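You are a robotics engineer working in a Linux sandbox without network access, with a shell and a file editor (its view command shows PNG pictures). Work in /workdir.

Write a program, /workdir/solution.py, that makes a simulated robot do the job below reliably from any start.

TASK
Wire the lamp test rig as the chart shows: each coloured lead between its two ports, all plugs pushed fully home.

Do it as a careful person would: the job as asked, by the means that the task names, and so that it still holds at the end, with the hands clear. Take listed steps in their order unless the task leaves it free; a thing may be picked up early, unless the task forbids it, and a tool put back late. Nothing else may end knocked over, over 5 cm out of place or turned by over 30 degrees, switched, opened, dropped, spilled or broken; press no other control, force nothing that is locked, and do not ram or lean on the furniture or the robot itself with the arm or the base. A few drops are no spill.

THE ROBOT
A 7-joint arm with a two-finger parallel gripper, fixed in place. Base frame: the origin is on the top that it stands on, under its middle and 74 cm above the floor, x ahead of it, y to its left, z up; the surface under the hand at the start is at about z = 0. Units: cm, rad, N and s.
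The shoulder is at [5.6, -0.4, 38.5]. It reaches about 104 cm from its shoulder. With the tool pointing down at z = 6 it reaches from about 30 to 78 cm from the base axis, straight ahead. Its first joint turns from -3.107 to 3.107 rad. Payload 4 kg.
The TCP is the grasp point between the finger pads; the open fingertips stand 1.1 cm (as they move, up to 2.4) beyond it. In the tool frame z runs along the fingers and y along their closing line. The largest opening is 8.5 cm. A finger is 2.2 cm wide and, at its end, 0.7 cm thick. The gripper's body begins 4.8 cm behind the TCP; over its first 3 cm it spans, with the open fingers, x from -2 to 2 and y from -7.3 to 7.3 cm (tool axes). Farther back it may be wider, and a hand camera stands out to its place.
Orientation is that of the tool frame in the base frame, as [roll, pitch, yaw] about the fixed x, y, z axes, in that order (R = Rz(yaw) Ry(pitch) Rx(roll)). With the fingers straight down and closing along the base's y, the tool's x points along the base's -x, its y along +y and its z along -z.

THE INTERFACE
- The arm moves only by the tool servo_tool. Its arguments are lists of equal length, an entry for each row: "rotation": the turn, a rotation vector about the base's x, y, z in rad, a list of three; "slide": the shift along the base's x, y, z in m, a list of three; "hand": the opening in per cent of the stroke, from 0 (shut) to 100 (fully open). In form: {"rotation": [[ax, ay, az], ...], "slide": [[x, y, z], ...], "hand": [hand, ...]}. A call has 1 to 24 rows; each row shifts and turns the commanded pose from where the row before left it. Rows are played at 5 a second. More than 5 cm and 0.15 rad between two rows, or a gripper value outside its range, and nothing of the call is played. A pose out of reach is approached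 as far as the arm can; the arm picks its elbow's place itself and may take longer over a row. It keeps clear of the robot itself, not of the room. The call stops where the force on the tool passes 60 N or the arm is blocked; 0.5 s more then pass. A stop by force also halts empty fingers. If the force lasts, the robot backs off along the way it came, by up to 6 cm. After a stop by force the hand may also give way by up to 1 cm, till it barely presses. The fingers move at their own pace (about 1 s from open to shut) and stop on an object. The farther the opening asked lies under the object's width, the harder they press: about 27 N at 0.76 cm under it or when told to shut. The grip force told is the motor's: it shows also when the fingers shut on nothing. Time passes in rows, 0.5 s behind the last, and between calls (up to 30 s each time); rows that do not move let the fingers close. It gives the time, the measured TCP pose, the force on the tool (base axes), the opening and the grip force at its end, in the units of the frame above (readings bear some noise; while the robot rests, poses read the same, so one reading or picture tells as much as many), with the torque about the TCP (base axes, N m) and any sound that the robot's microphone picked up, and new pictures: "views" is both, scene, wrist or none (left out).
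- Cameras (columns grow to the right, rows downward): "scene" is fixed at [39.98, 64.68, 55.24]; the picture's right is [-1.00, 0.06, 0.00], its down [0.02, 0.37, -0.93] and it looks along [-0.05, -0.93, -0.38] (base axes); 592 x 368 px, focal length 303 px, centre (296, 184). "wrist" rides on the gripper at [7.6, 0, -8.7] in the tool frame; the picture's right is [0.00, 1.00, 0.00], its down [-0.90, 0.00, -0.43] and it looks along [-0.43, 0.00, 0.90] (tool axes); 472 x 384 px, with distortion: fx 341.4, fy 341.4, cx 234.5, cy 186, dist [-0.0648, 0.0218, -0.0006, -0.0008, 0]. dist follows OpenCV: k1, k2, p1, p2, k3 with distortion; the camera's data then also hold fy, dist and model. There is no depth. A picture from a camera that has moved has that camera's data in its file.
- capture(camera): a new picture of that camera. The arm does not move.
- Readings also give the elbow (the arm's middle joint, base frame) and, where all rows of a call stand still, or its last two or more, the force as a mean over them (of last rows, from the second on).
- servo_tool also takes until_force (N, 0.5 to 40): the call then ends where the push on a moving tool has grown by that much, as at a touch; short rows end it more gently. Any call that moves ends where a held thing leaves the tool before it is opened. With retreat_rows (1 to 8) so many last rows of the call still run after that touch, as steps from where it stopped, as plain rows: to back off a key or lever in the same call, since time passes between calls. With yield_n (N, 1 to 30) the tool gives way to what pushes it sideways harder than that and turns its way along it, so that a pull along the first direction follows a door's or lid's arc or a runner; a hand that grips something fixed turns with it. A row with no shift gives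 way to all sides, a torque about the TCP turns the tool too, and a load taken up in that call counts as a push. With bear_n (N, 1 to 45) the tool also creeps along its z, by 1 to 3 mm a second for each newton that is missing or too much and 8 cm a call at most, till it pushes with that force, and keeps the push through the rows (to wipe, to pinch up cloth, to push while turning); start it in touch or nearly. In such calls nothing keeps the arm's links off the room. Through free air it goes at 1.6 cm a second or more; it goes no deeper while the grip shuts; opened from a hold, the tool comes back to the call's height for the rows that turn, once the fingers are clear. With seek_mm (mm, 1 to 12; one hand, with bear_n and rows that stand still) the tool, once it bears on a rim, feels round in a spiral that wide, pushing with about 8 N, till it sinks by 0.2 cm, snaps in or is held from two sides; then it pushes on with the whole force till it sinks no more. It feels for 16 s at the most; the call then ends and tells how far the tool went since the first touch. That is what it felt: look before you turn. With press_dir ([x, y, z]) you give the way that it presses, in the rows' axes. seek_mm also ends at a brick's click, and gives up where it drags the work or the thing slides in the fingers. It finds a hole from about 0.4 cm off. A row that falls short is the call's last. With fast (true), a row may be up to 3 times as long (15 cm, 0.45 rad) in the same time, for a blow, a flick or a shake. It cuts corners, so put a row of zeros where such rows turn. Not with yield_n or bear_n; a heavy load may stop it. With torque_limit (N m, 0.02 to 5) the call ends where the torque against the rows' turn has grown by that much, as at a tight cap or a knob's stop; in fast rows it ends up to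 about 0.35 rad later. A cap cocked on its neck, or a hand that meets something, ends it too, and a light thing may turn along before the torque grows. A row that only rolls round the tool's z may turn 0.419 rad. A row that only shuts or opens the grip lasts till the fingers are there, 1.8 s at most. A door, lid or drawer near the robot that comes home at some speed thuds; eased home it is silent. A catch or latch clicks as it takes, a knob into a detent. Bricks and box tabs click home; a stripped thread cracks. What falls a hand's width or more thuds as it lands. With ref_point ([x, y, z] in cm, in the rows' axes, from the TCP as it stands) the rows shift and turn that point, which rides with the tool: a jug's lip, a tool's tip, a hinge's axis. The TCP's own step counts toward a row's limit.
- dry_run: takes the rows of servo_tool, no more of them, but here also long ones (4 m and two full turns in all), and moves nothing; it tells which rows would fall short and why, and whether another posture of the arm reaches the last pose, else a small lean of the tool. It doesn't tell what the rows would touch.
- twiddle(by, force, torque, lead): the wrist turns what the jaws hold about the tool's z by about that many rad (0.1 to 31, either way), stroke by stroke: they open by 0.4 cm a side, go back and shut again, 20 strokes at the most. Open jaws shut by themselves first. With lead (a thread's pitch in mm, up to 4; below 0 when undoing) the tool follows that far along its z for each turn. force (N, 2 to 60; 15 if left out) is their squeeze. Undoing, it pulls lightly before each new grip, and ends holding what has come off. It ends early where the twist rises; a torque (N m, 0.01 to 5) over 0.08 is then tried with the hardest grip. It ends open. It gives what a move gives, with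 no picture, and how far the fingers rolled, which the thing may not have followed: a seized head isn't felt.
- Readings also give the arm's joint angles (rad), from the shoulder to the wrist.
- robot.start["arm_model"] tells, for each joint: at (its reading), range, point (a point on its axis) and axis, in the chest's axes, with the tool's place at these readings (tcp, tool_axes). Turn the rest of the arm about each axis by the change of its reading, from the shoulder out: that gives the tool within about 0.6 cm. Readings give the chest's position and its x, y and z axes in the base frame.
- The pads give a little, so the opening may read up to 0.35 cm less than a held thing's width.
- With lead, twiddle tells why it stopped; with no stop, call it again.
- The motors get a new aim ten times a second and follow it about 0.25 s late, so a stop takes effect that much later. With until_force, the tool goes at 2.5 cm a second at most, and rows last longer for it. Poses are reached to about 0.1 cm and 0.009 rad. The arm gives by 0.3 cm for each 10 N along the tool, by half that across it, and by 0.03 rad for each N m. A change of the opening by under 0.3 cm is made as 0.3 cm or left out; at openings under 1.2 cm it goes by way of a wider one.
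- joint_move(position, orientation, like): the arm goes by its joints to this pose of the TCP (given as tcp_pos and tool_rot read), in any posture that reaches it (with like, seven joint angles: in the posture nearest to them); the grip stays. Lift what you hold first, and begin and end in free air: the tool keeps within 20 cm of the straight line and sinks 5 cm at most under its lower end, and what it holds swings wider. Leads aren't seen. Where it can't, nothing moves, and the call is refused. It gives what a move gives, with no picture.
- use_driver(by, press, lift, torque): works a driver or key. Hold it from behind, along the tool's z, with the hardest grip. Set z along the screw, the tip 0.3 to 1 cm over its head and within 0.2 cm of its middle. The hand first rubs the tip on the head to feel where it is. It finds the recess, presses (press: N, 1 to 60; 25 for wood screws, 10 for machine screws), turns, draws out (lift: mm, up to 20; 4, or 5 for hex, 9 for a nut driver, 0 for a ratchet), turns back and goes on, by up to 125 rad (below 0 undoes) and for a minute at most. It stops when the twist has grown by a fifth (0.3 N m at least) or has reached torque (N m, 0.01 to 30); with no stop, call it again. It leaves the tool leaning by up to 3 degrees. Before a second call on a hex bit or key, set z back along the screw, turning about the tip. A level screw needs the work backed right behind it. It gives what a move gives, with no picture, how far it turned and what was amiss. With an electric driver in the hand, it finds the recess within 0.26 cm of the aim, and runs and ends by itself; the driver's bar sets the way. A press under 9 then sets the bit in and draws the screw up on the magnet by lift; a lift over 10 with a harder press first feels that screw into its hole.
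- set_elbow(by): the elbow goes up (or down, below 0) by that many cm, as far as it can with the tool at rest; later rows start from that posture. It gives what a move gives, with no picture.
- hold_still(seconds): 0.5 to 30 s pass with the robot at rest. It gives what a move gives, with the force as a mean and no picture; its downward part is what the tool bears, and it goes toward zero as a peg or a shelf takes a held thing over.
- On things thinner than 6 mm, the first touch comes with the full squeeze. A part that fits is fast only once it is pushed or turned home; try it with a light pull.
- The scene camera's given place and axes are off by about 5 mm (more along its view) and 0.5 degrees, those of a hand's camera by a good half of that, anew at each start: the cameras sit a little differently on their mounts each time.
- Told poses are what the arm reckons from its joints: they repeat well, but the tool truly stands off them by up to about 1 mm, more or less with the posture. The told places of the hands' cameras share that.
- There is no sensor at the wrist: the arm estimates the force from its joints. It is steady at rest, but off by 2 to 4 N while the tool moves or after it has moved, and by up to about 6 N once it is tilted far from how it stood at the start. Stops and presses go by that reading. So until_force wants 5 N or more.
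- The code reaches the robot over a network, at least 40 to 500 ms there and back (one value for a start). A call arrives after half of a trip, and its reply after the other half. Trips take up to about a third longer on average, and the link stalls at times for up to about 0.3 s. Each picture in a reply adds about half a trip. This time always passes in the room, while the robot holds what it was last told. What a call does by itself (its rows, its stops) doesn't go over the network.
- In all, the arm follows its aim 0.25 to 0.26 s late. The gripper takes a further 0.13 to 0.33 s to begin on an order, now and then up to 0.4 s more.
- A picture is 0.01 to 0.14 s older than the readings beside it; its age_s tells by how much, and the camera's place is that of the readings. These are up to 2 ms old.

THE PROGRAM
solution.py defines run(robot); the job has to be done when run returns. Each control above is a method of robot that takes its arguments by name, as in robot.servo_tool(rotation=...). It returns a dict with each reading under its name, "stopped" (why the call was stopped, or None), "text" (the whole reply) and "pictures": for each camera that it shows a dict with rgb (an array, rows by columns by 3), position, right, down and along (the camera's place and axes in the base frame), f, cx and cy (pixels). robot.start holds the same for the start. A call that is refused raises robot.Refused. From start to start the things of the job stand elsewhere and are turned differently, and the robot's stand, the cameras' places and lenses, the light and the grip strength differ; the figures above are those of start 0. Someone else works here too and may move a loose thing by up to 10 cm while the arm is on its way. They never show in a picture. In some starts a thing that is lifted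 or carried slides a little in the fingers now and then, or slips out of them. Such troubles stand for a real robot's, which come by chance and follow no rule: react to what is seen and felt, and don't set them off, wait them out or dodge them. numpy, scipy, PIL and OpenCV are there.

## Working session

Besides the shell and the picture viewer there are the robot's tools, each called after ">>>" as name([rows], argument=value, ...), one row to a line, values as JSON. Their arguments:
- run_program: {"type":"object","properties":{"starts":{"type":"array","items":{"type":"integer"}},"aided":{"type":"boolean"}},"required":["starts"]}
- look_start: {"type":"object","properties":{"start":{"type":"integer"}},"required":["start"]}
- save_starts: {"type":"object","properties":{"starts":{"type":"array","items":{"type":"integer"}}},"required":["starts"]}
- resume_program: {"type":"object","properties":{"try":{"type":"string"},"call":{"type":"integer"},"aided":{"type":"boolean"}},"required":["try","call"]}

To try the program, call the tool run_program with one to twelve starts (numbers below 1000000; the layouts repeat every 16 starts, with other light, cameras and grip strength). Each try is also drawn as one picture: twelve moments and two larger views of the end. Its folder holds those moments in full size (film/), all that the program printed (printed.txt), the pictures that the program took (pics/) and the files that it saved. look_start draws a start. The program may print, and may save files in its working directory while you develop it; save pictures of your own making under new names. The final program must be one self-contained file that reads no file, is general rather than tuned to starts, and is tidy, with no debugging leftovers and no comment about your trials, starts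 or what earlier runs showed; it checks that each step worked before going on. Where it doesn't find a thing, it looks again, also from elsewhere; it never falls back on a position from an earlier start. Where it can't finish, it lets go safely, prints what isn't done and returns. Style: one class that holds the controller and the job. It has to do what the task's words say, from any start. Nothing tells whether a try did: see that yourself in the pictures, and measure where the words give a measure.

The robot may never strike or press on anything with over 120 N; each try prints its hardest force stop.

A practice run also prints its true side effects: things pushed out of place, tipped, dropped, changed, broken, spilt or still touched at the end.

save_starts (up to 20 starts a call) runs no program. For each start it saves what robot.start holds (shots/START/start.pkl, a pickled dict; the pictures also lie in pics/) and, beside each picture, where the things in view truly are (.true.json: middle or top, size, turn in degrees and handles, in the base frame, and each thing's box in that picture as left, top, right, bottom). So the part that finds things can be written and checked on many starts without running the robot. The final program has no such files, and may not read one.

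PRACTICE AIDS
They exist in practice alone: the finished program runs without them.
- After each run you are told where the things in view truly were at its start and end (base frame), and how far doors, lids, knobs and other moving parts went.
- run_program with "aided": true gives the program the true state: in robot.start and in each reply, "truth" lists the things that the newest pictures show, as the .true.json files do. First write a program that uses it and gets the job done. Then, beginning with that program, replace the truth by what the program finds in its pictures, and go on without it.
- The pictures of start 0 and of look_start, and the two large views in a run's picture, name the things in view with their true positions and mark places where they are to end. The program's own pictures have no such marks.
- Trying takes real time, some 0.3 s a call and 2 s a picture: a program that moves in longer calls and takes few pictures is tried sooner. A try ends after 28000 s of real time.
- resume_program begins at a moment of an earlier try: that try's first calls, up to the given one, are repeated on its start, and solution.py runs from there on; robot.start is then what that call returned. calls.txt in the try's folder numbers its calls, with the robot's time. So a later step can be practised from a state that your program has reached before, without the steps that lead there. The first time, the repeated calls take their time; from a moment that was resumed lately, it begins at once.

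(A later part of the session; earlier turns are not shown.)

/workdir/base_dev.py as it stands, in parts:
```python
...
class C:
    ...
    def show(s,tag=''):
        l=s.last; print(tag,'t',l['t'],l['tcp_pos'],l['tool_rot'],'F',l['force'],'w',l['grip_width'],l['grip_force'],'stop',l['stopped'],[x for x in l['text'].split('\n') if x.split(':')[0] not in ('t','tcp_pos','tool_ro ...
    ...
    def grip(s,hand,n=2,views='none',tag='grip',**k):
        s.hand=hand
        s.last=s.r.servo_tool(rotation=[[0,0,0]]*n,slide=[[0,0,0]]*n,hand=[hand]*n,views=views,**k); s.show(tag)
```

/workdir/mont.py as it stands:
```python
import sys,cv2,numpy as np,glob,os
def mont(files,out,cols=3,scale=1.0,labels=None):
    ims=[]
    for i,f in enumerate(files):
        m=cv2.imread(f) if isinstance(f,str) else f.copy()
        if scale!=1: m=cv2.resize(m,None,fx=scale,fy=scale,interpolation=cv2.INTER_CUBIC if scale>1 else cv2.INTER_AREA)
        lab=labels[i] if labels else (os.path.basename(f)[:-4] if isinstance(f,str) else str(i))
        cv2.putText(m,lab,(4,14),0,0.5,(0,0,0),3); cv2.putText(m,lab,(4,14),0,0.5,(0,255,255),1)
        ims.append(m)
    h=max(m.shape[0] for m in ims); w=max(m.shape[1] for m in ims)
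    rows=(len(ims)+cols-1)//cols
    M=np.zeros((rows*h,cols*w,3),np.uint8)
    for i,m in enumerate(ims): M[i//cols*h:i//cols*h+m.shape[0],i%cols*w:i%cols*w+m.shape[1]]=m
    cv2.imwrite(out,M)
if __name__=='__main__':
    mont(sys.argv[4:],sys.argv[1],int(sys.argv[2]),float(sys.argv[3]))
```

>>> run_program(starts=[0], aided=true)

```text
start 0: the program ran to its end; ended at 123 s after 58 calls; force stops 2, the hardest at 60 N; side effects: none; picture: runs/004_start0/film.png
truly, at the start (base frame, cm): red test lead middle [59.0, -14.2, 0.3]; red banana plug middle [59.0, -32.4, 0.7], turned 12.0 degrees; red banana plug middle [59.0, 3.9, 0.7], turned 6.0 degrees; yellow test lead middle [51.0, -17.0, 0.3]; yellow banana plug middle [50.5, 1.1, 0.7], turned -32.0 degrees; green test lead middle [66.1, -13.1, 0.3]; green banana plug middle [66.5, -31.2, 0.7], turned -21.0 degrees; green banana plug middle [65.8, 5.0, 0.7], turned -51.0 degrees; blue test lead middle [55.5, -16.8, 0.3]; blue banana plug middle [55.6, -34.9, 0.7], turned -168.0 degrees; blue banana plug middle [55.4, 1.3, 0.7], turned -170.0 degrees; black test lead middle [64.1, -19.9, 0.3]; black banana plug middle [63.9, -38.0, 0.7], turned -23.0 degrees; black banana plug middle [64.2, -1.7, 0.7], turned -52.0 degrees; wiring chart middle [24.9, -17.9, 15.4], turned 95.0 degrees; address label middle [40.5, -52.5, 7.5], turned 90.0 degrees
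truly, at the end (base frame, cm): red test lead middle [62.0, -26.3, 0.7]; red banana plug middle [57.3, -37.8, 0.7], turned 132.0 degrees; red banana plug middle [50.7, -25.5, 1.1], turned 116.0 degrees; yellow test lead middle [51.0, -17.0, 0.3]; yellow banana plug middle [51.5, -35.2, 0.7], turned -115.0 degrees; yellow banana plug middle [50.5, 1.1, 0.7], turned 29.0 degrees; green test lead middle [66.1, -13.1, 0.3]; green banana plug middle [66.5, -31.3, 0.7], turned -123.0 degrees; green banana plug middle [65.8, 5.0, 0.7], turned -60.0 degrees; blue test lead middle [56.3, -6.2, 0.5]; blue banana plug middle [50.6, -19.0, 1.0], turned -122.0 degrees; blue banana plug middle [49.8, 6.4, 0.7], turned 152.0 degrees; black test lead middle [64.2, -19.9, 0.3]; black banana plug middle [63.9, -38.0, 0.7], turned -85.0 degrees; black banana plug middle [64.2, -1.7, 0.7], turned -57.0 degrees; wiring chart middle [24.9, -17.9, 15.4], turned 95.0 degrees
 stop); the commanded pose is now the measured one']
 t 94.2 [60.02, -15.14, 34.87] [3.14, 0.0, 0.0] F [-1.3, 0.8, 0.6] w 8.52 0.0 stop None ['stops so far: 1, the hardest at 60 N']
 t 98.4 [59.07, -31.93, 9.03] [3.138, -0.001, 1.574] F [-0.9, -0.1, 0.0] w 2.56 0.0 stop None ['stops so far: 1, the hardest at 60 N']
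 t 99.8 [58.88, -32.1, 3.48] [-3.138, -0.002, 1.573] F [-0.1, 1.4, 0.4] w 2.56 0.0 stop None ['stops so far: 1, the hardest at 60 N']
down t 101.1 [59.07, -32.07, 2.59] [-3.138, -0.002, 1.574] F [-0.9, 1.1, 0.3] w 2.56 0.0 stop None ['stops so far: 1, the hardest at 60 N']
grip t 103.0 [59.07, -32.09, 2.62] [-3.138, -0.002, 1.564] F [-1.5, 0.5, 0.4] w 0.0 22.1 stop None ['mean force: [-1.39, 0.62, 0.37]', 'stops so far: 1, the hardest at 60 N']
lift t 105.0 [58.99, -32.17, 8.96] [3.138, 0.007, 1.572] F [-0.9, 0.9, 0.0] w 0.0 21.3 stop None ['stops so far: 1, the hardest at 60 N']
 t 108.3 [53.9, -35.48, 8.92] [3.141, 0.002, 0.002] F [0.2, 0.1, -0.2] w 0.0 21.6 stop None ['stops so far: 1, the hardest at 60 N']
pre t 109.5 [52.3, -35.54, 6.41] [3.142, -0.005, -0.003] F [-0.6, 0.3, 1.0] w 0.0 21.9 stop None ['stops so far: 1, the hardest at 60 N']
pre t 110.7 [52.11, -35.48, 6.26] [-3.141, 0.005, -0.002] F [-0.6, 0.2, 0.7] w 0.0 21.8 stop None ['stops so far: 1, the hardest at 60 N']
touch t 114.3 [49.58, -35.49, 6.27] [3.141, -0.001, 0.005] F [1.9, -0.8, -1.0] w 0.0 22.3 stop None ['stops so far: 1, the hardest at 60 N']
push t 115.4 [49.58, -35.49, 6.27] [3.141, -0.003, 0.005] F [4.2, -1.3, -0.2] w 0.0 22.0 stop None ['stops so far: 1, the hardest at 60 N']
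grip t 116.7 [49.58, -35.49, 6.27] [3.141, -0.003, 0.005] F [4.2, -1.2, -0.2] w 0.0 21.8 stop None ['mean force: [4.16, -1.24, -0.2]', 'stops so far: 1, the hardest at 60 N']
grip t 118.8 [49.59, -35.48, 6.26] [-3.142, 0.0, 0.003] F [0.3, 0.1, 0.4] w 2.6 0.0 stop None ['mean force: [0.7, -0.33, 0.18]', 'stops so far: 1, the hardest at 60 N']
 t 120.1 [49.64, -35.21, 7.92] [3.14, -0.015, 0.003] F [-1.2, 0.9, -0.5] w 2.6 0.1 stop stopped in row 2: the force on the tool passed its limit at 60 N (the readings are from after the stop); the commanded pose is now the measured one ['stops so far: 2, the hardest at 60 N', 'stopped in row 2: the force on the tool passed its limit at 60 N (the readings are from after the stop); the commanded pose is now the measured one']
 t 122.8 [60.02, -14.95, 35.08] [-3.14, 0.002, 0.0] F [-0.8, 0.5, 0.2] w 8.52 0.1 stop None ['stops so far: 2, the hardest at 60 N']
```

```bash
cd /workdir; cut -c1-330 runs/004_start0/printed.txt | head -45; ls runs/004_start0/pics/*wrist.png | wc -l; python3 mont.py v/a.png 4 1 $(ls runs/004_start0/pics/*wrist.png | sed -n 2,13p); python3 mont.py v/b.png 4 1 $(ls runs/004_start0/pics/*wrist.png | sed -n 26,37p)
```

```text
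 t 1.8 [45.03, -28.93, 38.04] [-3.141, -0.002, 3.142] F [0.0, 0.1, -0.5] w 8.52 0.0 stop None []
 t 13.8 [55.63, -34.55, 8.95] [-3.14, -0.009, 1.574] F [0.2, 0.6, 0.4] w 2.56 0.0 stop None []
 t 15.2 [55.55, -34.63, 3.59] [3.14, 0.007, 1.571] F [-0.1, 0.6, 1.1] w 2.56 0.1 stop None []
down t 16.4 [55.62, -34.6, 2.48] [-3.136, -0.004, 1.569] F [0.6, 0.3, 0.3] w 2.56 0.1 stop None []
grip t 18.3 [55.62, -34.6, 2.52] [-3.136, -0.002, 1.569] F [0.4, 0.3, 0.5] w 1.27 26.8 stop None ['mean force: [0.46, 0.38, 0.38]']
lift t 19.7 [55.57, -34.58, 8.98] [3.138, -0.004, 1.569] F [-1.0, 0.3, -0.6] w 1.27 26.9 stop None []
 t 23.2 [54.06, -17.9, 9.01] [3.142, 0.009, 0.003] F [-0.2, 0.2, -0.7] w 1.27 26.6 stop None []
pre t 24.4 [52.2, -17.88, 6.3] [3.14, -0.007, -0.004] F [-1.2, 1.3, 1.0] w 1.27 26.2 stop None []
pre t 25.5 [52.18, -17.88, 6.14] [-3.141, 0.004, 0.004] F [0.2, 0.4, -0.1] w 1.27 26.3 stop None []
touch t 27.9 [51.44, -17.87, 6.27] [3.138, -0.007, 0.003] F [0.8, 0.8, -0.5] w 1.27 26.7 stop stopped in row 8: the force on the tool changed by as much as was asked; the commanded pose now lies on the row's line, as far along as the tool got ["stopped in row 8: the force on the tool changed by as much as was asked; the commande
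push t 31.1 [51.29, -17.88, 6.31] [3.138, -0.047, 0.003] F [-0.1, -0.3, -0.8] w 1.27 27.4 stop stopped in row 10: the force on the tool changed by as much as was asked; the commanded pose now lies on the row's line, as far along as the tool got ["stopped in row 10: the force on the tool changed by as much as was asked; the comma
grip t 32.4 [51.3, -17.89, 6.33] [3.138, -0.047, 0.003] F [-0.5, -0.2, -0.8] w 1.27 26.6 stop None ['mean force: [-0.44, -0.18, -0.83]']
grip t 34.0 [51.3, -17.89, 6.32] [3.138, -0.047, 0.003] F [-0.5, -0.2, -0.7] w 2.6 0.1 stop None ['mean force: [-0.49, -0.14, -0.71]']
 t 35.2 [51.27, -17.9, 12.4] [3.138, -0.049, 0.003] F [-0.8, 0.1, -0.6] w 2.6 0.1 stop None []
 t 37.5 [60.06, -15.03, 34.98] [3.138, 0.002, 0.002] F [-1.1, -0.1, -0.9] w 8.48 0.0 stop None []
 t 41.0 [55.4, 1.07, 8.95] [-3.138, 0.0, -1.576] F [-1.2, 0.5, 0.9] w 2.52 0.1 stop None []
 t 42.2 [55.39, 0.96, 3.57] [-3.138, 0.002, -1.567] F [-1.4, 0.5, -0.2] w 2.52 0.2 stop None []
down t 43.5 [55.43, 0.97, 2.76] [3.138, 0.0, -1.576] F [0.4, -0.4, 2.0] w 2.52 0.1 stop None []
grip t 45.4 [55.53, 0.99, 2.77] [3.142, -0.002, -1.571] F [1.1, 0.4, 2.7] w 0.23 27.1 stop None ['mean force: [1.0, 0.2, 2.55]']
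lift t 46.7 [55.22, 1.07, 8.92] [3.14, -0.002, -1.571] F [-0.1, -0.8, -0.7] w 0.23 27.2 stop None []
 t 50.0 [54.05, 3.98, 8.97] [-3.141, 0.001, 0.002] F [0.5, 0.0, 0.0] w 0.2 26.6 stop None []
pre t 51.2 [52.46, 4.07, 6.69] [3.141, -0.005, -0.002] F [2.5, 0.4, 3.5] w 0.23 26.8 stop None []
pre t 52.3 [52.35, 4.09, 6.68] [-3.141, -0.009, -0.002] F [3.3, 0.5, 4.9] w 0.23 26.6 stop None []
touch t 54.5 [52.08, 3.98, 7.03] [3.141, -0.028, -0.003] F [2.8, 0.3, 3.9] w 0.23 26.8 stop stopped in row 7: the force on the tool changed by as much as was asked; the commanded pose now lies on the row's line, as far along as the tool got ["stopped in row 7: the force on the tool changed by as much as was asked; the commanded 
push t 58.2 [50.22, 3.79, 7.34] [3.137, -0.014, -0.003] F [7.2, -3.6, 18.5] w 0.2 26.6 stop None []
grip t 59.5 [50.21, 3.78, 7.34] [3.136, -0.012, -0.003] F [7.2, -4.0, 18.2] w 0.2 26.8 stop None ['mean force: [7.23, -3.8, 18.32]']
grip t 62.8 [50.3, 3.68, 7.72] [3.136, -0.012, -0.003] F [-0.8, 1.6, -0.1] w 2.52 0.1 stop None ['mean force: [-0.77, 1.53, 0.31]']
 t 64.0 [49.33, 4.07, 12.33] [-3.136, 0.002, -0.004] F [0.7, 0.2, 0.2] w 2.52 0.1 stop None []
 t 66.6 [59.94, -15.03, 34.92] [3.14, 0.005, 0.0] F [0.2, 0.7, -0.4] w 8.52 0.1 stop None []
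 t 70.0 [59.01, 3.56, 8.99] [3.138, 0.0, -1.567] F [-0.2, -0.3, -0.4] w 2.56 0.1 stop None []
 t 71.3 [59.06, 3.64, 3.52] [3.14, 0.0, -1.567] F [-1.3, 0.1, 1.0] w 2.56 0.1 stop None []
down t 72.5 [58.96, 3.54, 2.58] [3.14, 0.0, -1.576] F [-0.3, 0.5, -0.4] w 2.56 0.0 stop None []
grip t 74.4 [58.97, 3.54, 2.61] [3.142, 0.0, -1.576] F [-0.3, 0.5, -0.2] w 1.27 26.8 stop None ['mean force: [-0.3, 0.54, -0.32]']
lift t 75.7 [58.95, 3.62, 9.03] [-3.138, 0.0, -1.567] F [-0.6, 0.2, -0.2] w 1.27 27.3 stop None []
 t 79.0 [54.07, -26.67, 8.95] [3.14, -0.002, -0.002] F [-0.3, 1.4, 0.3] w 1.33 27.1 stop None []
pre t 80.2 [52.22, -26.61, 6.43] [3.138, -0.004, -0.003] F [-1.0, 0.4, 0.2] w 1.33 26.6 stop None []
pre t 81.3 [52.2, -26.7, 6.21] [-3.135, 0.007, -0.004] F [-1.2, 1.3, -0.6] w 1.33 27.0 stop None []
touch t 83.8 [51.4, -26.72, 6.28] [-3.14, -0.002, 0.011] F [0.7, 0.3, -1.5] w 1.27 26.8 stop stopped in row 8: the force on the tool changed by as much as was asked; the commanded pose now lies on the row's line, as far along as the tool got ["stopped in row 8: the force on the tool changed by as much as was asked; the commanded
push t 86.7 [51.3, -26.6, 6.57] [3.133, -0.042, 0.005] F [23.6, -0.6, -5.4] w 1.27 27.3 stop None []
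grip t 88.0 [51.3, -26.6, 6.57] [3.133, -0.042, 0.005] F [24.0, -0.8, -5.6] w 1.27 26.6 stop None ['mean force: [23.99, -0.73, -5.67]']
grip t 89.7 [49.6, -26.58, 6.27] [-3.138, 0.0, -0.002] F [2.1, 0.4, -0.7] w 2.56 0.0 stop None ['mean force: [8.84, 0.1, -2.17]']
 t 91.0 [49.62, -26.71, 8.32] [-3.138, -0.012, -0.005] F [-1.1, 0.5, 1.0] w 2.6 0.1 stop stopped in row 2: the force on the tool passed its limit at 60 N (the readings are from after the stop); the commanded pose is now the measured one ['stops so far: 1, the hardest at 60 N', 'stopped in row 2: the force on the tool passed its 
 t 94.2 [60.02, -15.14, 34.87] [3.14, 0.0, 0.0] F [-1.3, 0.8, 0.6] w 8.52 0.0 stop None ['stops so far: 1, the hardest at 60 N']
 t 98.4 [59.07, -31.93, 9.03] [3.138, -0.001, 1.574] F [-0.9, -0.1, 0.0] w 2.56 0.0 stop None ['stops so far: 1, the hardest at 60 N']
 t 99.8 [58.88, -32.1, 3.48] [-3.138, -0.002, 1.573] F [-0.1, 1.4, 0.4] w 2.56 0.0 stop None ['stops so far: 1, the hardest at 60 N']
49
```

View /workdir/v/a.png

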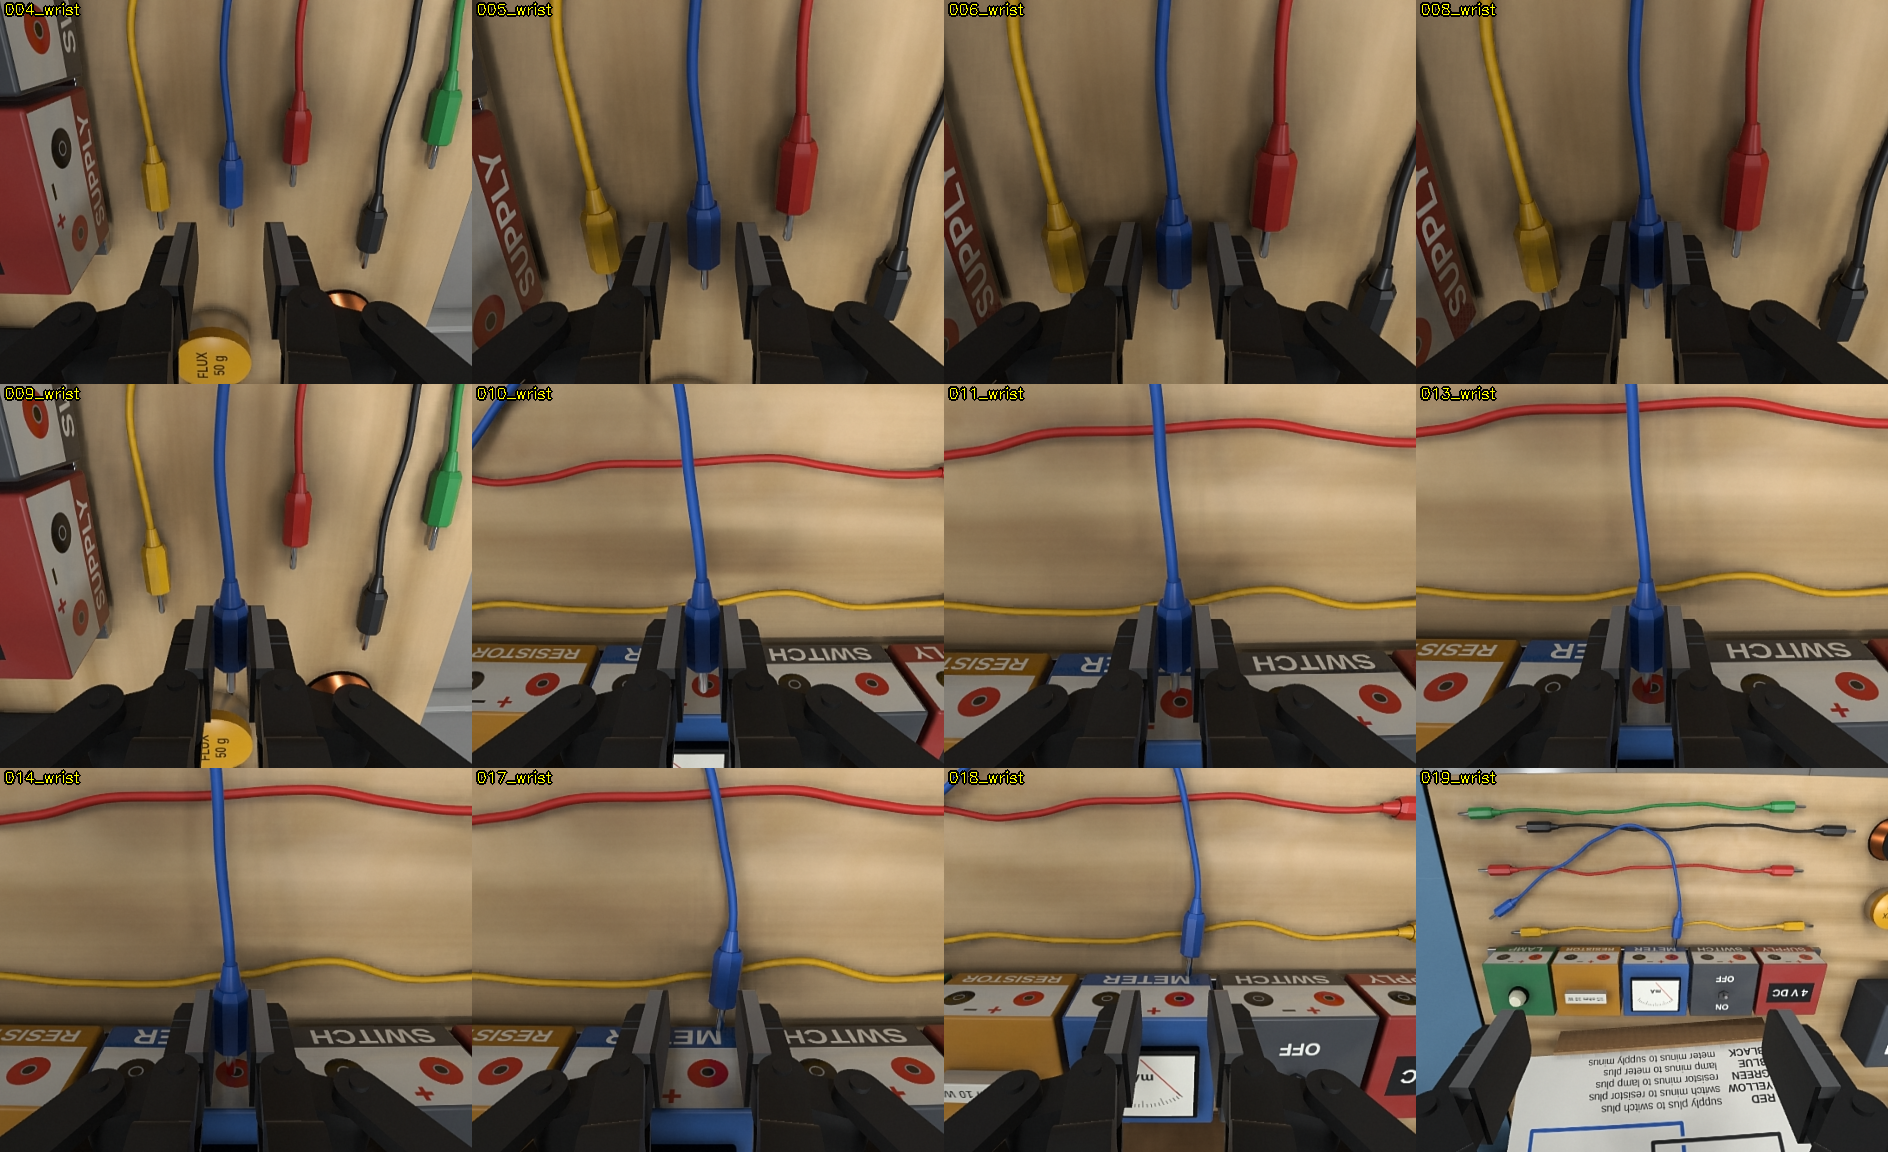

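View /workdir/v/b.png

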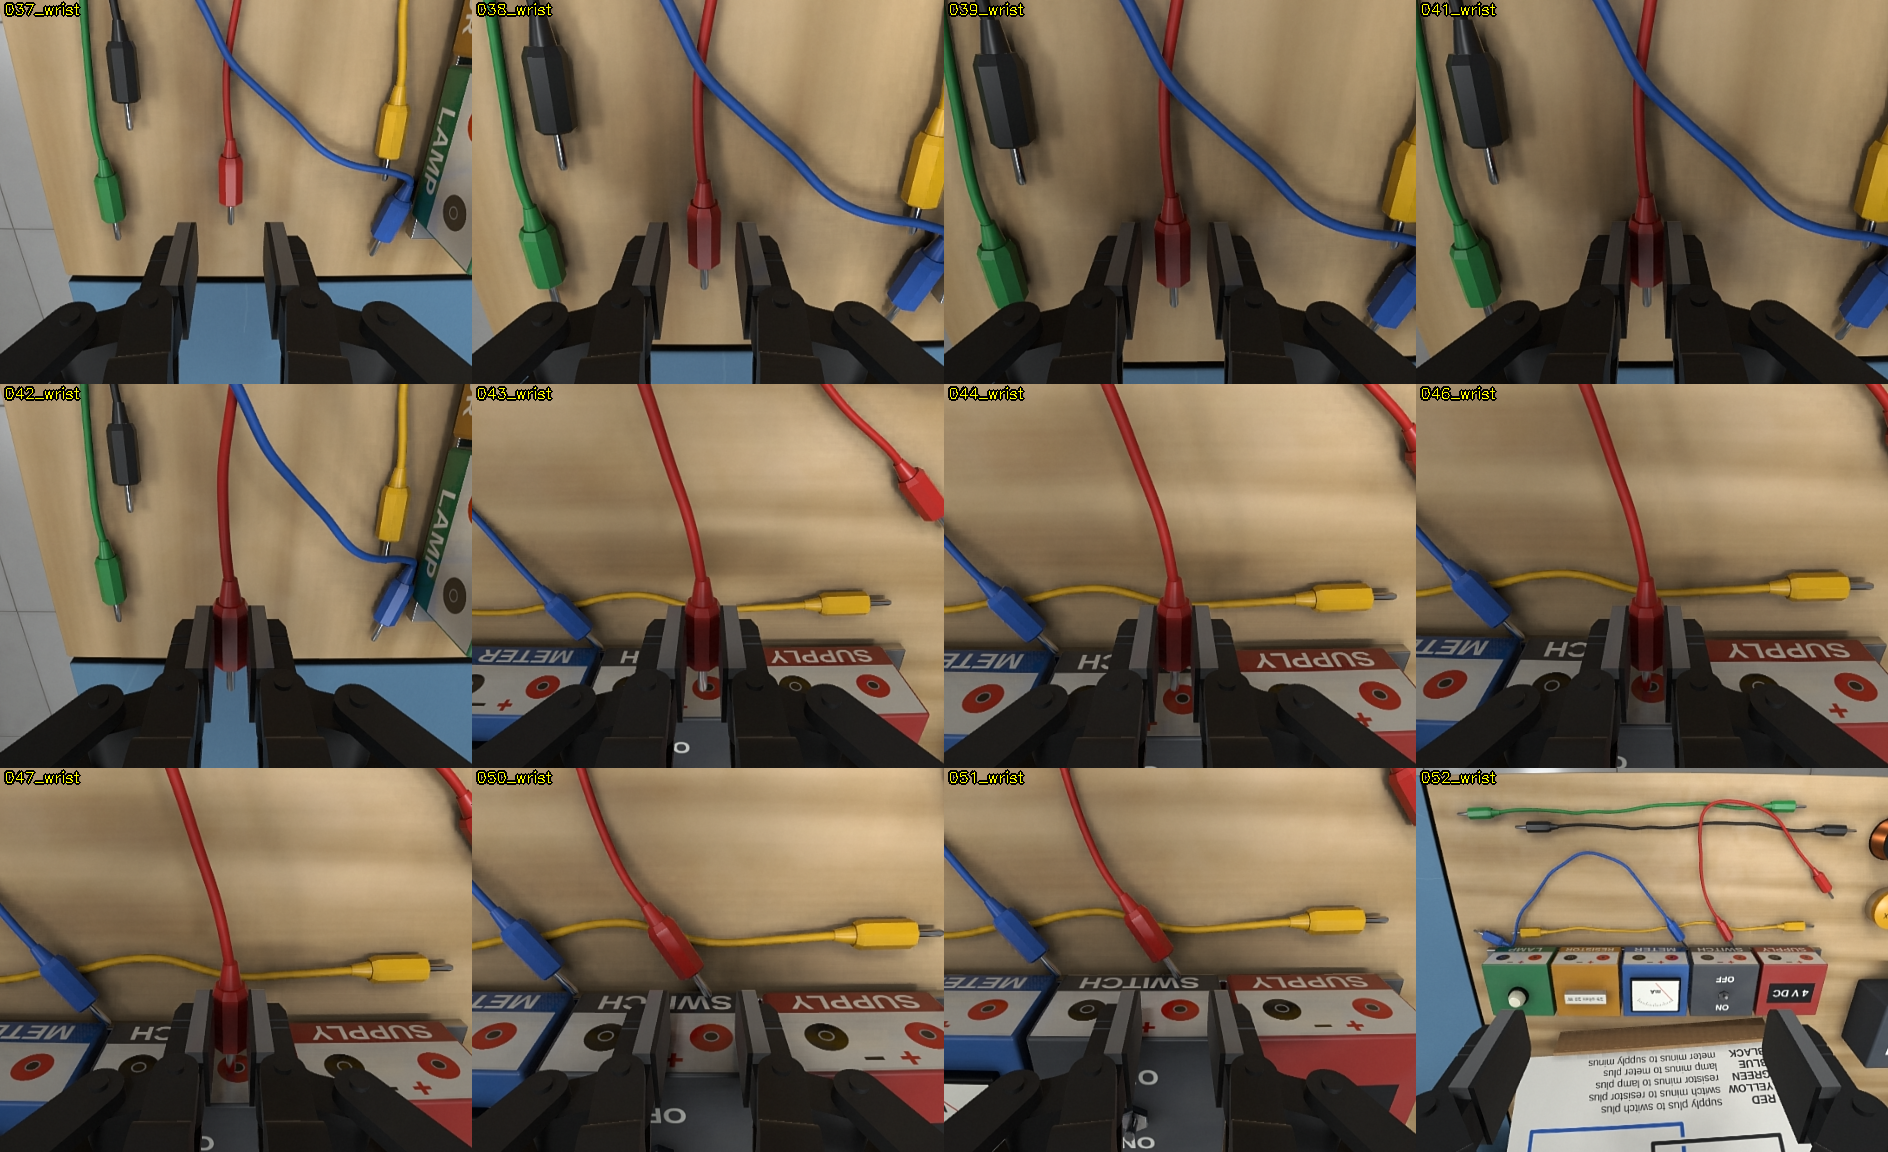

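```bash
cd /workdir; python3 -c "
import cv2,numpy as np
from mont import mont
g=lambda m:(255*(m/255.)**0.6).astype(np.uint8)
ims=[g(cv2.imread(f'runs/004_start0/pics/{i:03d}_wrist.png')[184:384,172:292]) for i in [8,9,11,13,14,46]]
mont(ims,'v/a.png',6,2.6)
"; grep -n "" runs/004_start0/calls.txt | head -16; grep -E "^(touch|push)" runs/004_start0/printed.txt | head -2
```

```text
1:1 1.8 s servo_tool
2:2 10.7 s joint_move
3:3 13.8 s servo_tool
4:4 15.2 s servo_tool
5:5 16.4 s servo_tool
6:6 18.3 s servo_tool
7:7 19.7 s servo_tool
8:8 23.2 s servo_tool
9:9 24.4 s servo_tool
10:10 25.5 s servo_tool
11:11 27.9 s servo_tool
12:12 31.1 s servo_tool
13:13 32.4 s servo_tool
14:14 34.0 s servo_tool
15:15 35.2 s servo_tool
16:16 37.5 s servo_tool
touch t 27.9 [51.44, -17.87, 6.27] [3.138, -0.007, 0.003] F [0.8, 0.8, -0.5] w 1.27 26.7 stop stopped in row 8: the force on the tool changed by as much as was asked; the commanded pose now lies on the row's line, as far along as the tool got ["stopped in row 8: the force on the tool changed by as much as was asked; the commanded pose now lies on the row's line, as far along as the tool got"]
push t 31.1 [51.29, -17.88, 6.31] [3.138, -0.047, 0.003] F [-0.1, -0.3, -0.8] w 1.27 27.4 stop stopped in row 10: the force on the tool changed by as much as was asked; the commanded pose now lies on the row's line, as far along as the tool got ["stopped in row 10: the force on the tool changed by as much as was asked; the commanded pose now lies on the row's line, as far along as the tool got"]
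```

View /workdir/v/a.png

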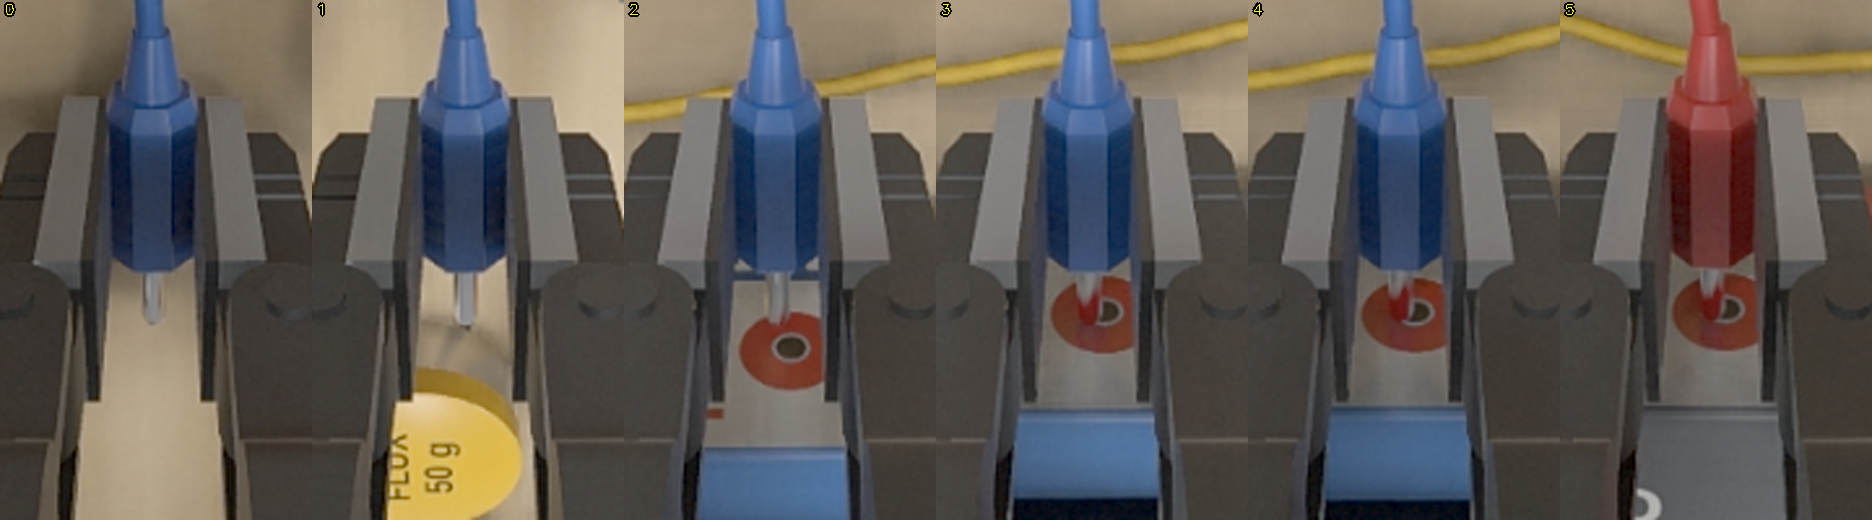

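```bash
cd /workdir; cat >> base_dev.py <<'EOF'
    def rel(s,d,rv=(0,0,0),n=1,still=0,views='none',tag='',**k):
        d=np.array(d,float); rv=np.array(rv,float)
        s.last=s.r.servo_tool(rotation=[list(rv/n)]*n+[[0,0,0]]*still,slide=[list(d/n/100)]*n+[[0,0,0]]*still,hand=[s.hand]*(n+still),views=views,**k)
        s.show(tag or str(d))
EOF
cat base_dev.py > solution.py; cat >> solution.py <<'EOF'
def run(robot):
    c=C(robot); c.hand=0
    c.show()
    c.rel([0,0,0]); c.rel([0,0,0],n=5)
    for i in range(5): c.rel([0,-0.05,0])
    for i in range(4): c.rel([0,0,0.05])
    for i in range(4): c.rel([0,0,-0.05])
    for i in range(2): c.rel([0.05,0,0])
    for i in range(2): c.rel([-0.05,0,0])
    c.rel([0,0,0],views='wrist')
    for i in range(26): c.rel([-0.12,0,0],views='wrist' if i%3==2 else 'none')
    for i in range(8): c.rel([0.12,0,0])
    c.grip(30,views='wrist')
    c.rel([0.5,0,0]); c.rel([0,0,5],n=3,views='both')
EOF
```

```text
(no output)
```

>>> resume_program(try="004_start0", call=9, aided=true)

```text
start 0: the program ran to its end; ended at 83 s after 57 calls; force stops 0; side effects: none; picture: runs/005_start0/film.png
truly, at the start (base frame, cm): red test lead middle [59.0, -14.2, 0.3]; red banana plug middle [59.0, -32.4, 0.7], turned 12.0 degrees; red banana plug middle [59.0, 3.9, 0.7], turned 6.0 degrees; yellow test lead middle [51.0, -17.0, 0.3]; yellow banana plug middle [50.5, 1.1, 0.7], turned -32.0 degrees; green test lead middle [66.1, -13.1, 0.3]; green banana plug middle [66.5, -31.2, 0.7], turned -21.0 degrees; green banana plug middle [65.8, 5.0, 0.7], turned -51.0 degrees; blue test lead middle [55.5, -16.8, 0.3]; blue banana plug middle [55.6, -34.9, 0.7], turned -168.0 degrees; blue banana plug middle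 [55.4, 1.3, 0.7], turned -170.0 degrees; black test lead middle [64.1, -19.9, 0.3]; black banana plug middle [63.9, -38.0, 0.7], turned -23.0 degrees; black banana plug middle [64.2, -1.7, 0.7], turned -52.0 degrees; wiring chart middle [24.9, -17.9, 15.4], turned 95.0 degrees; address label middle [40.5, -52.5, 7.5], turned 90.0 degrees
truly, at the end (base frame, cm): red test lead middle [59.0, -14.2, 0.3]; red banana plug middle [59.0, -32.4, 0.7], turned -22.0 degrees; red banana plug middle [59.0, 3.9, 0.7], turned -7.0 degrees; yellow test lead middle [51.0, -17.0, 0.3]; yellow banana plug middle [51.5, -35.2, 0.7], turned -169.0 degrees; yellow banana plug middle [50.5, 1.1, 0.7], turned -32.0 degrees; green test lead middle [66.1, -13.1, 0.3]; green banana plug middle [65.8, 5.0, 0.7], turned -51.0 degrees; blue test lead middle [59.3, -10.5, 1.5]; blue banana plug middle [50.2, -18.1, 4.2], turned -95.0 degrees; blue banana plug middle [54.3, 4.4, 0.7], turned 28.0 degrees; black test lead middle [64.1, -19.9, 0.3]; black banana plug middle [64.2, -1.7, 0.7], turned -37.0 degrees; wiring chart middle [24.9, -17.9, 15.4], turned 95.0 degrees; copper wire reel middle [63.0, -45.4, 1.6], turned 90.0 degrees; address label middle [40.5, -52.5, 7.5], turned 90.0 degrees
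 t 60.6 [51.23, -18.13, 6.22] [3.138, -0.033, 0.0] F [14.4, 1.3, -5.9] w 1.27 26.8 stop None []
[-0.12  0.    0.  ] t 61.5 [51.23, -18.12, 6.23] [3.136, -0.035, 0.0] F [15.8, 1.2, -6.6] w 1.27 27.3 stop None []
[-0.12  0.    0.  ] t 62.5 [51.22, -18.12, 6.24] [3.136, -0.039, 0.0] F [17.3, 0.9, -7.4] w 1.27 27.3 stop None []
[-0.12  0.    0.  ] t 63.6 [51.21, -18.12, 6.25] [3.136, -0.042, 0.002] F [18.7, 0.9, -8.1] w 1.27 27.3 stop None []
[-0.12  0.    0.  ] t 64.5 [51.2, -18.12, 6.26] [3.136, -0.044, 0.002] F [20.0, 0.6, -8.6] w 1.27 27.2 stop None []
[-0.12  0.    0.  ] t 65.5 [51.17, -18.08, 6.33] [3.135, -0.049, 0.002] F [22.4, 0.5, -9.0] w 1.27 26.9 stop None []
[-0.12  0.    0.  ] t 66.6 [50.49, -18.13, 6.27] [3.14, -0.023, 0.0] F [13.5, 0.6, -4.5] w 1.33 26.4 stop None []
[-0.12  0.    0.  ] t 67.5 [50.48, -18.12, 6.28] [3.136, -0.03, 0.0] F [17.9, 1.0, -6.5] w 1.33 27.3 stop None []
[-0.12  0.    0.  ] t 68.5 [50.47, -18.12, 6.29] [3.136, -0.031, 0.002] F [19.4, 0.8, -7.1] w 1.27 26.5 stop None []
[-0.12  0.    0.  ] t 69.5 [50.46, -18.12, 6.29] [3.136, -0.035, 0.002] F [20.7, 0.8, -7.7] w 1.27 26.7 stop None []
[-0.12  0.    0.  ] t 70.5 [50.46, -18.12, 6.3] [3.134, -0.037, 0.002] F [21.5, 0.9, -6.3] w 1.27 26.5 stop None []
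[0.12 0.   0.  ] t 71.5 [50.46, -18.12, 6.3] [3.135, -0.035, 0.002] F [20.0, 0.9, -6.0] w 1.27 26.5 stop None []
[0.12 0.   0.  ] t 72.4 [50.46, -18.12, 6.29] [3.137, -0.033, 0.002] F [18.7, 1.0, -5.4] w 1.27 26.9 stop None []
[0.12 0.   0.  ] t 73.4 [50.47, -18.12, 6.29] [3.137, -0.032, 0.002] F [17.9, 0.8, -6.8] w 1.27 26.8 stop None []
[0.12 0.   0.  ] t 74.4 [50.47, -18.12, 6.28] [3.137, -0.03, 0.002] F [16.5, 0.9, -6.3] w 1.27 27.5 stop None []
[0.12 0.   0.  ] t 75.3 [50.48, -18.13, 6.27] [3.138, -0.024, 0.002] F [13.2, 1.5, -4.9] w 1.27 26.8 stop None []
[0.12 0.   0.  ] t 76.3 [50.48, -18.13, 6.27] [3.138, -0.023, 0.0] F [11.5, 1.7, -4.1] w 1.27 27.1 stop None []
[0.12 0.   0.  ] t 77.2 [50.49, -18.13, 6.26] [3.138, -0.019, 0.0] F [10.0, 1.9, -3.5] w 1.27 26.9 stop None []
[0.12 0.   0.  ] t 78.2 [50.49, -18.13, 6.26] [3.138, -0.017, 0.0] F [8.7, 0.8, -3.1] w 1.27 26.4 stop None []
grip t 80.3 [50.5, -18.13, 6.25] [3.138, -0.016, -0.002] F [0.5, 1.1, 0.3] w 2.6 0.0 stop None ['mean force: [0.96, 1.13, 0.24]']
[0.5 0.  0. ] t 81.4 [50.5, -18.14, 6.25] [3.138, -0.007, -0.002] F [0.2, 1.4, -0.1] w 2.6 0.0 stop None []
[0. 0. 5.] t 82.7 [50.48, -18.13, 11.26] [3.138, -0.007, 0.0] F [-0.5, 1.2, -1.1] w 2.6 0.1 stop None []
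```

```bash
cd /workdir; cut -c1-130 runs/005_start0/printed.txt | head -40; python3 -c "
import cv2,numpy as np,glob
from mont import mont
g=lambda m:(255*(m/255.)**0.6).astype(np.uint8)
fs=sorted(glob.glob('runs/005_start0/pics/*wrist.png'))
ims=[g(cv2.imread(f)[134:384,162:302]) for f in fs]
mont(ims,'v/a.png',6,2.2,[f[-13:] for f in fs])
"
```

```text
 t 24.4 [52.19, -17.88, 6.28] [3.14, -0.007, -0.004] F [-1.2, 1.3, 1.0] w 1.27 26.3 stop None []
[0. 0. 0.] t 25.5 [52.14, -17.87, 6.24] [3.14, -0.005, -0.003] F [-0.8, 1.0, 0.3] w 1.27 27.1 stop None ['mean force: [-0.82, 1.01
[0. 0. 0.] t 27.2 [52.14, -17.87, 6.24] [3.14, -0.005, -0.003] F [-0.8, 1.0, 0.3] w 1.27 26.7 stop None ['mean force: [-0.84, 1.0,
[ 0.   -0.05  0.  ] t 28.2 [52.14, -17.87, 6.24] [3.14, -0.005, -0.003] F [-0.8, 1.0, 0.3] w 1.27 26.3 stop None []
[ 0.   -0.05  0.  ] t 29.2 [52.16, -18.0, 6.26] [3.14, -0.005, -0.003] F [-0.4, 0.9, 0.2] w 1.27 26.8 stop None []
[ 0.   -0.05  0.  ] t 30.1 [52.15, -17.99, 6.25] [3.14, -0.005, -0.003] F [-0.5, 0.9, 0.2] w 1.27 26.4 stop None []
[ 0.   -0.05  0.  ] t 31.1 [52.14, -18.09, 6.24] [3.14, -0.005, -0.003] F [-0.6, 0.5, 0.2] w 1.27 27.1 stop None []
[ 0.   -0.05  0.  ] t 32.0 [52.14, -18.08, 6.23] [3.14, -0.005, -0.003] F [-0.6, 0.4, 0.3] w 1.27 26.9 stop None []
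[0.   0.   0.05] t 33.0 [52.14, -18.08, 6.23] [3.14, -0.005, -0.003] F [-0.6, 0.5, 0.3] w 1.27 26.8 stop None []
[0.   0.   0.05] t 34.0 [52.13, -18.08, 6.33] [3.14, -0.005, -0.003] F [-0.1, 0.6, -0.2] w 1.27 26.5 stop None []
[0.   0.   0.05] t 34.9 [52.13, -18.08, 6.32] [3.14, -0.005, -0.003] F [-0.2, 0.5, -0.1] w 1.27 26.6 stop None []
[0.   0.   0.05] t 35.9 [52.14, -18.09, 6.44] [3.14, -0.005, -0.003] F [0.2, 0.5, 0.4] w 1.27 26.7 stop None []
[ 0.    0.   -0.05] t 36.8 [52.13, -18.08, 6.43] [3.14, -0.005, -0.003] F [0.2, 0.5, 0.4] w 1.27 27.0 stop None []
[ 0.    0.   -0.05] t 37.8 [52.13, -18.11, 6.29] [3.14, -0.005, -0.003] F [0.3, 0.3, 0.7] w 1.27 26.2 stop None []
[ 0.    0.   -0.05] t 38.7 [52.14, -18.11, 6.31] [3.14, -0.005, -0.003] F [0.4, 0.3, 0.7] w 1.27 26.7 stop None []
[ 0.    0.   -0.05] t 39.7 [52.13, -18.09, 6.19] [3.14, -0.005, -0.003] F [0.1, 1.0, 0.6] w 1.27 26.2 stop None []
[0.05 0.   0.  ] t 40.6 [52.22, -18.09, 6.2] [3.14, -0.005, -0.003] F [-0.1, 1.4, 0.6] w 1.27 27.5 stop None []
[0.05 0.   0.  ] t 41.6 [52.22, -18.09, 6.2] [3.14, -0.005, -0.003] F [-0.2, 1.3, 0.7] w 1.27 27.1 stop None []
[-0.05  0.    0.  ] t 42.5 [52.22, -18.1, 6.2] [3.14, -0.005, -0.003] F [-0.2, 1.4, 0.6] w 1.27 27.4 stop None []
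[-0.05  0.    0.  ] t 43.5 [52.22, -18.1, 6.2] [3.14, -0.005, -0.003] F [-0.2, 1.4, 0.6] w 1.27 26.6 stop None []
[0. 0. 0.] t 44.5 [52.22, -18.1, 6.2] [3.14, -0.005, -0.003] F [-0.2, 1.4, 0.6] w 1.27 27.4 stop None ['mean force: [-0.17, 1.37, 
[-0.12  0.    0.  ] t 45.5 [52.08, -18.18, 6.28] [3.14, -0.005, -0.003] F [-1.0, 0.8, 0.1] w 1.27 26.3 stop None []
[-0.12  0.    0.  ] t 46.5 [51.97, -18.18, 6.25] [3.14, -0.005, -0.003] F [-0.3, 0.5, 0.5] w 1.27 27.0 stop None []
[-0.12  0.    0.  ] t 47.5 [51.86, -18.16, 6.21] [3.14, -0.005, -0.003] F [-0.9, 0.4, 0.9] w 1.27 27.0 stop None []
[-0.12  0.    0.  ] t 48.5 [51.69, -18.15, 6.19] [3.14, -0.005, -0.003] F [-1.0, 0.0, 0.5] w 1.27 27.1 stop None []
[-0.12  0.    0.  ] t 49.5 [51.59, -18.15, 6.21] [3.14, -0.005, -0.003] F [-0.3, -0.5, 1.2] w 1.27 26.8 stop None []
[-0.12  0.    0.  ] t 50.5 [51.46, -18.14, 6.19] [3.14, -0.005, -0.003] F [-0.3, 0.7, 1.2] w 1.27 27.0 stop None []
[-0.12  0.    0.  ] t 51.6 [51.34, -18.14, 6.19] [3.14, -0.005, -0.003] F [-0.9, 0.8, 0.5] w 1.27 27.4 stop None []
[-0.12  0.    0.  ] t 52.5 [51.32, -18.13, 6.21] [3.14, -0.007, -0.003] F [1.0, 1.4, -0.5] w 1.27 27.2 stop None []
[-0.12  0.    0.  ] t 53.5 [51.28, -18.12, 6.19] [3.14, -0.011, -0.004] F [2.7, 1.0, -1.6] w 1.27 26.9 stop None []
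[-0.12  0.    0.  ] t 54.6 [51.28, -18.12, 6.21] [3.138, -0.014, -0.003] F [4.7, 0.8, -2.9] w 1.27 27.0 stop None []
[-0.12  0.    0.  ] t 55.5 [51.27, -18.11, 6.21] [3.138, -0.016, -0.003] F [5.8, 0.9, -1.7] w 1.27 26.8 stop None []
[-0.12  0.    0.  ] t 56.5 [51.27, -18.11, 6.22] [3.14, -0.019, -0.003] F [7.5, 2.0, -2.3] w 1.27 27.1 stop None []
[-0.12  0.    0.  ] t 57.6 [51.26, -18.11, 6.22] [3.14, -0.021, -0.002] F [9.1, 1.8, -3.1] w 1.27 26.5 stop None []
[-0.12  0.    0.  ] t 58.5 [51.25, -18.11, 6.24] [3.138, -0.026, -0.002] F [11.9, 1.4, -4.5] w 1.27 26.8 stop None []
[-0.12  0.    0.  ] t 59.5 [51.24, -18.13, 6.22] [3.138, -0.03, -0.002] F [13.1, 1.5, -5.1] w 1.27 27.0 stop None []
[-0.12  0.    0.  ] t 60.6 [51.23, -18.13, 6.22] [3.138, -0.033, 0.0] F [14.4, 1.3, -5.9] w 1.27 26.8 stop None []
[-0.12  0.    0.  ] t 61.5 [51.23, -18.12, 6.23] [3.136, -0.035, 0.0] F [15.8, 1.2, -6.6] w 1.27 27.3 stop None []
[-0.12  0.    0.  ] t 62.5 [51.22, -18.12, 6.24] [3.136, -0.039, 0.0] F [17.3, 0.9, -7.4] w 1.27 27.3 stop None []
[-0.12  0.    0.  ] t 63.6 [51.21, -18.12, 6.25] [3.136, -0.042, 0.002] F [18.7, 0.9, -8.1] w 1.27 27.3 stop None []
```

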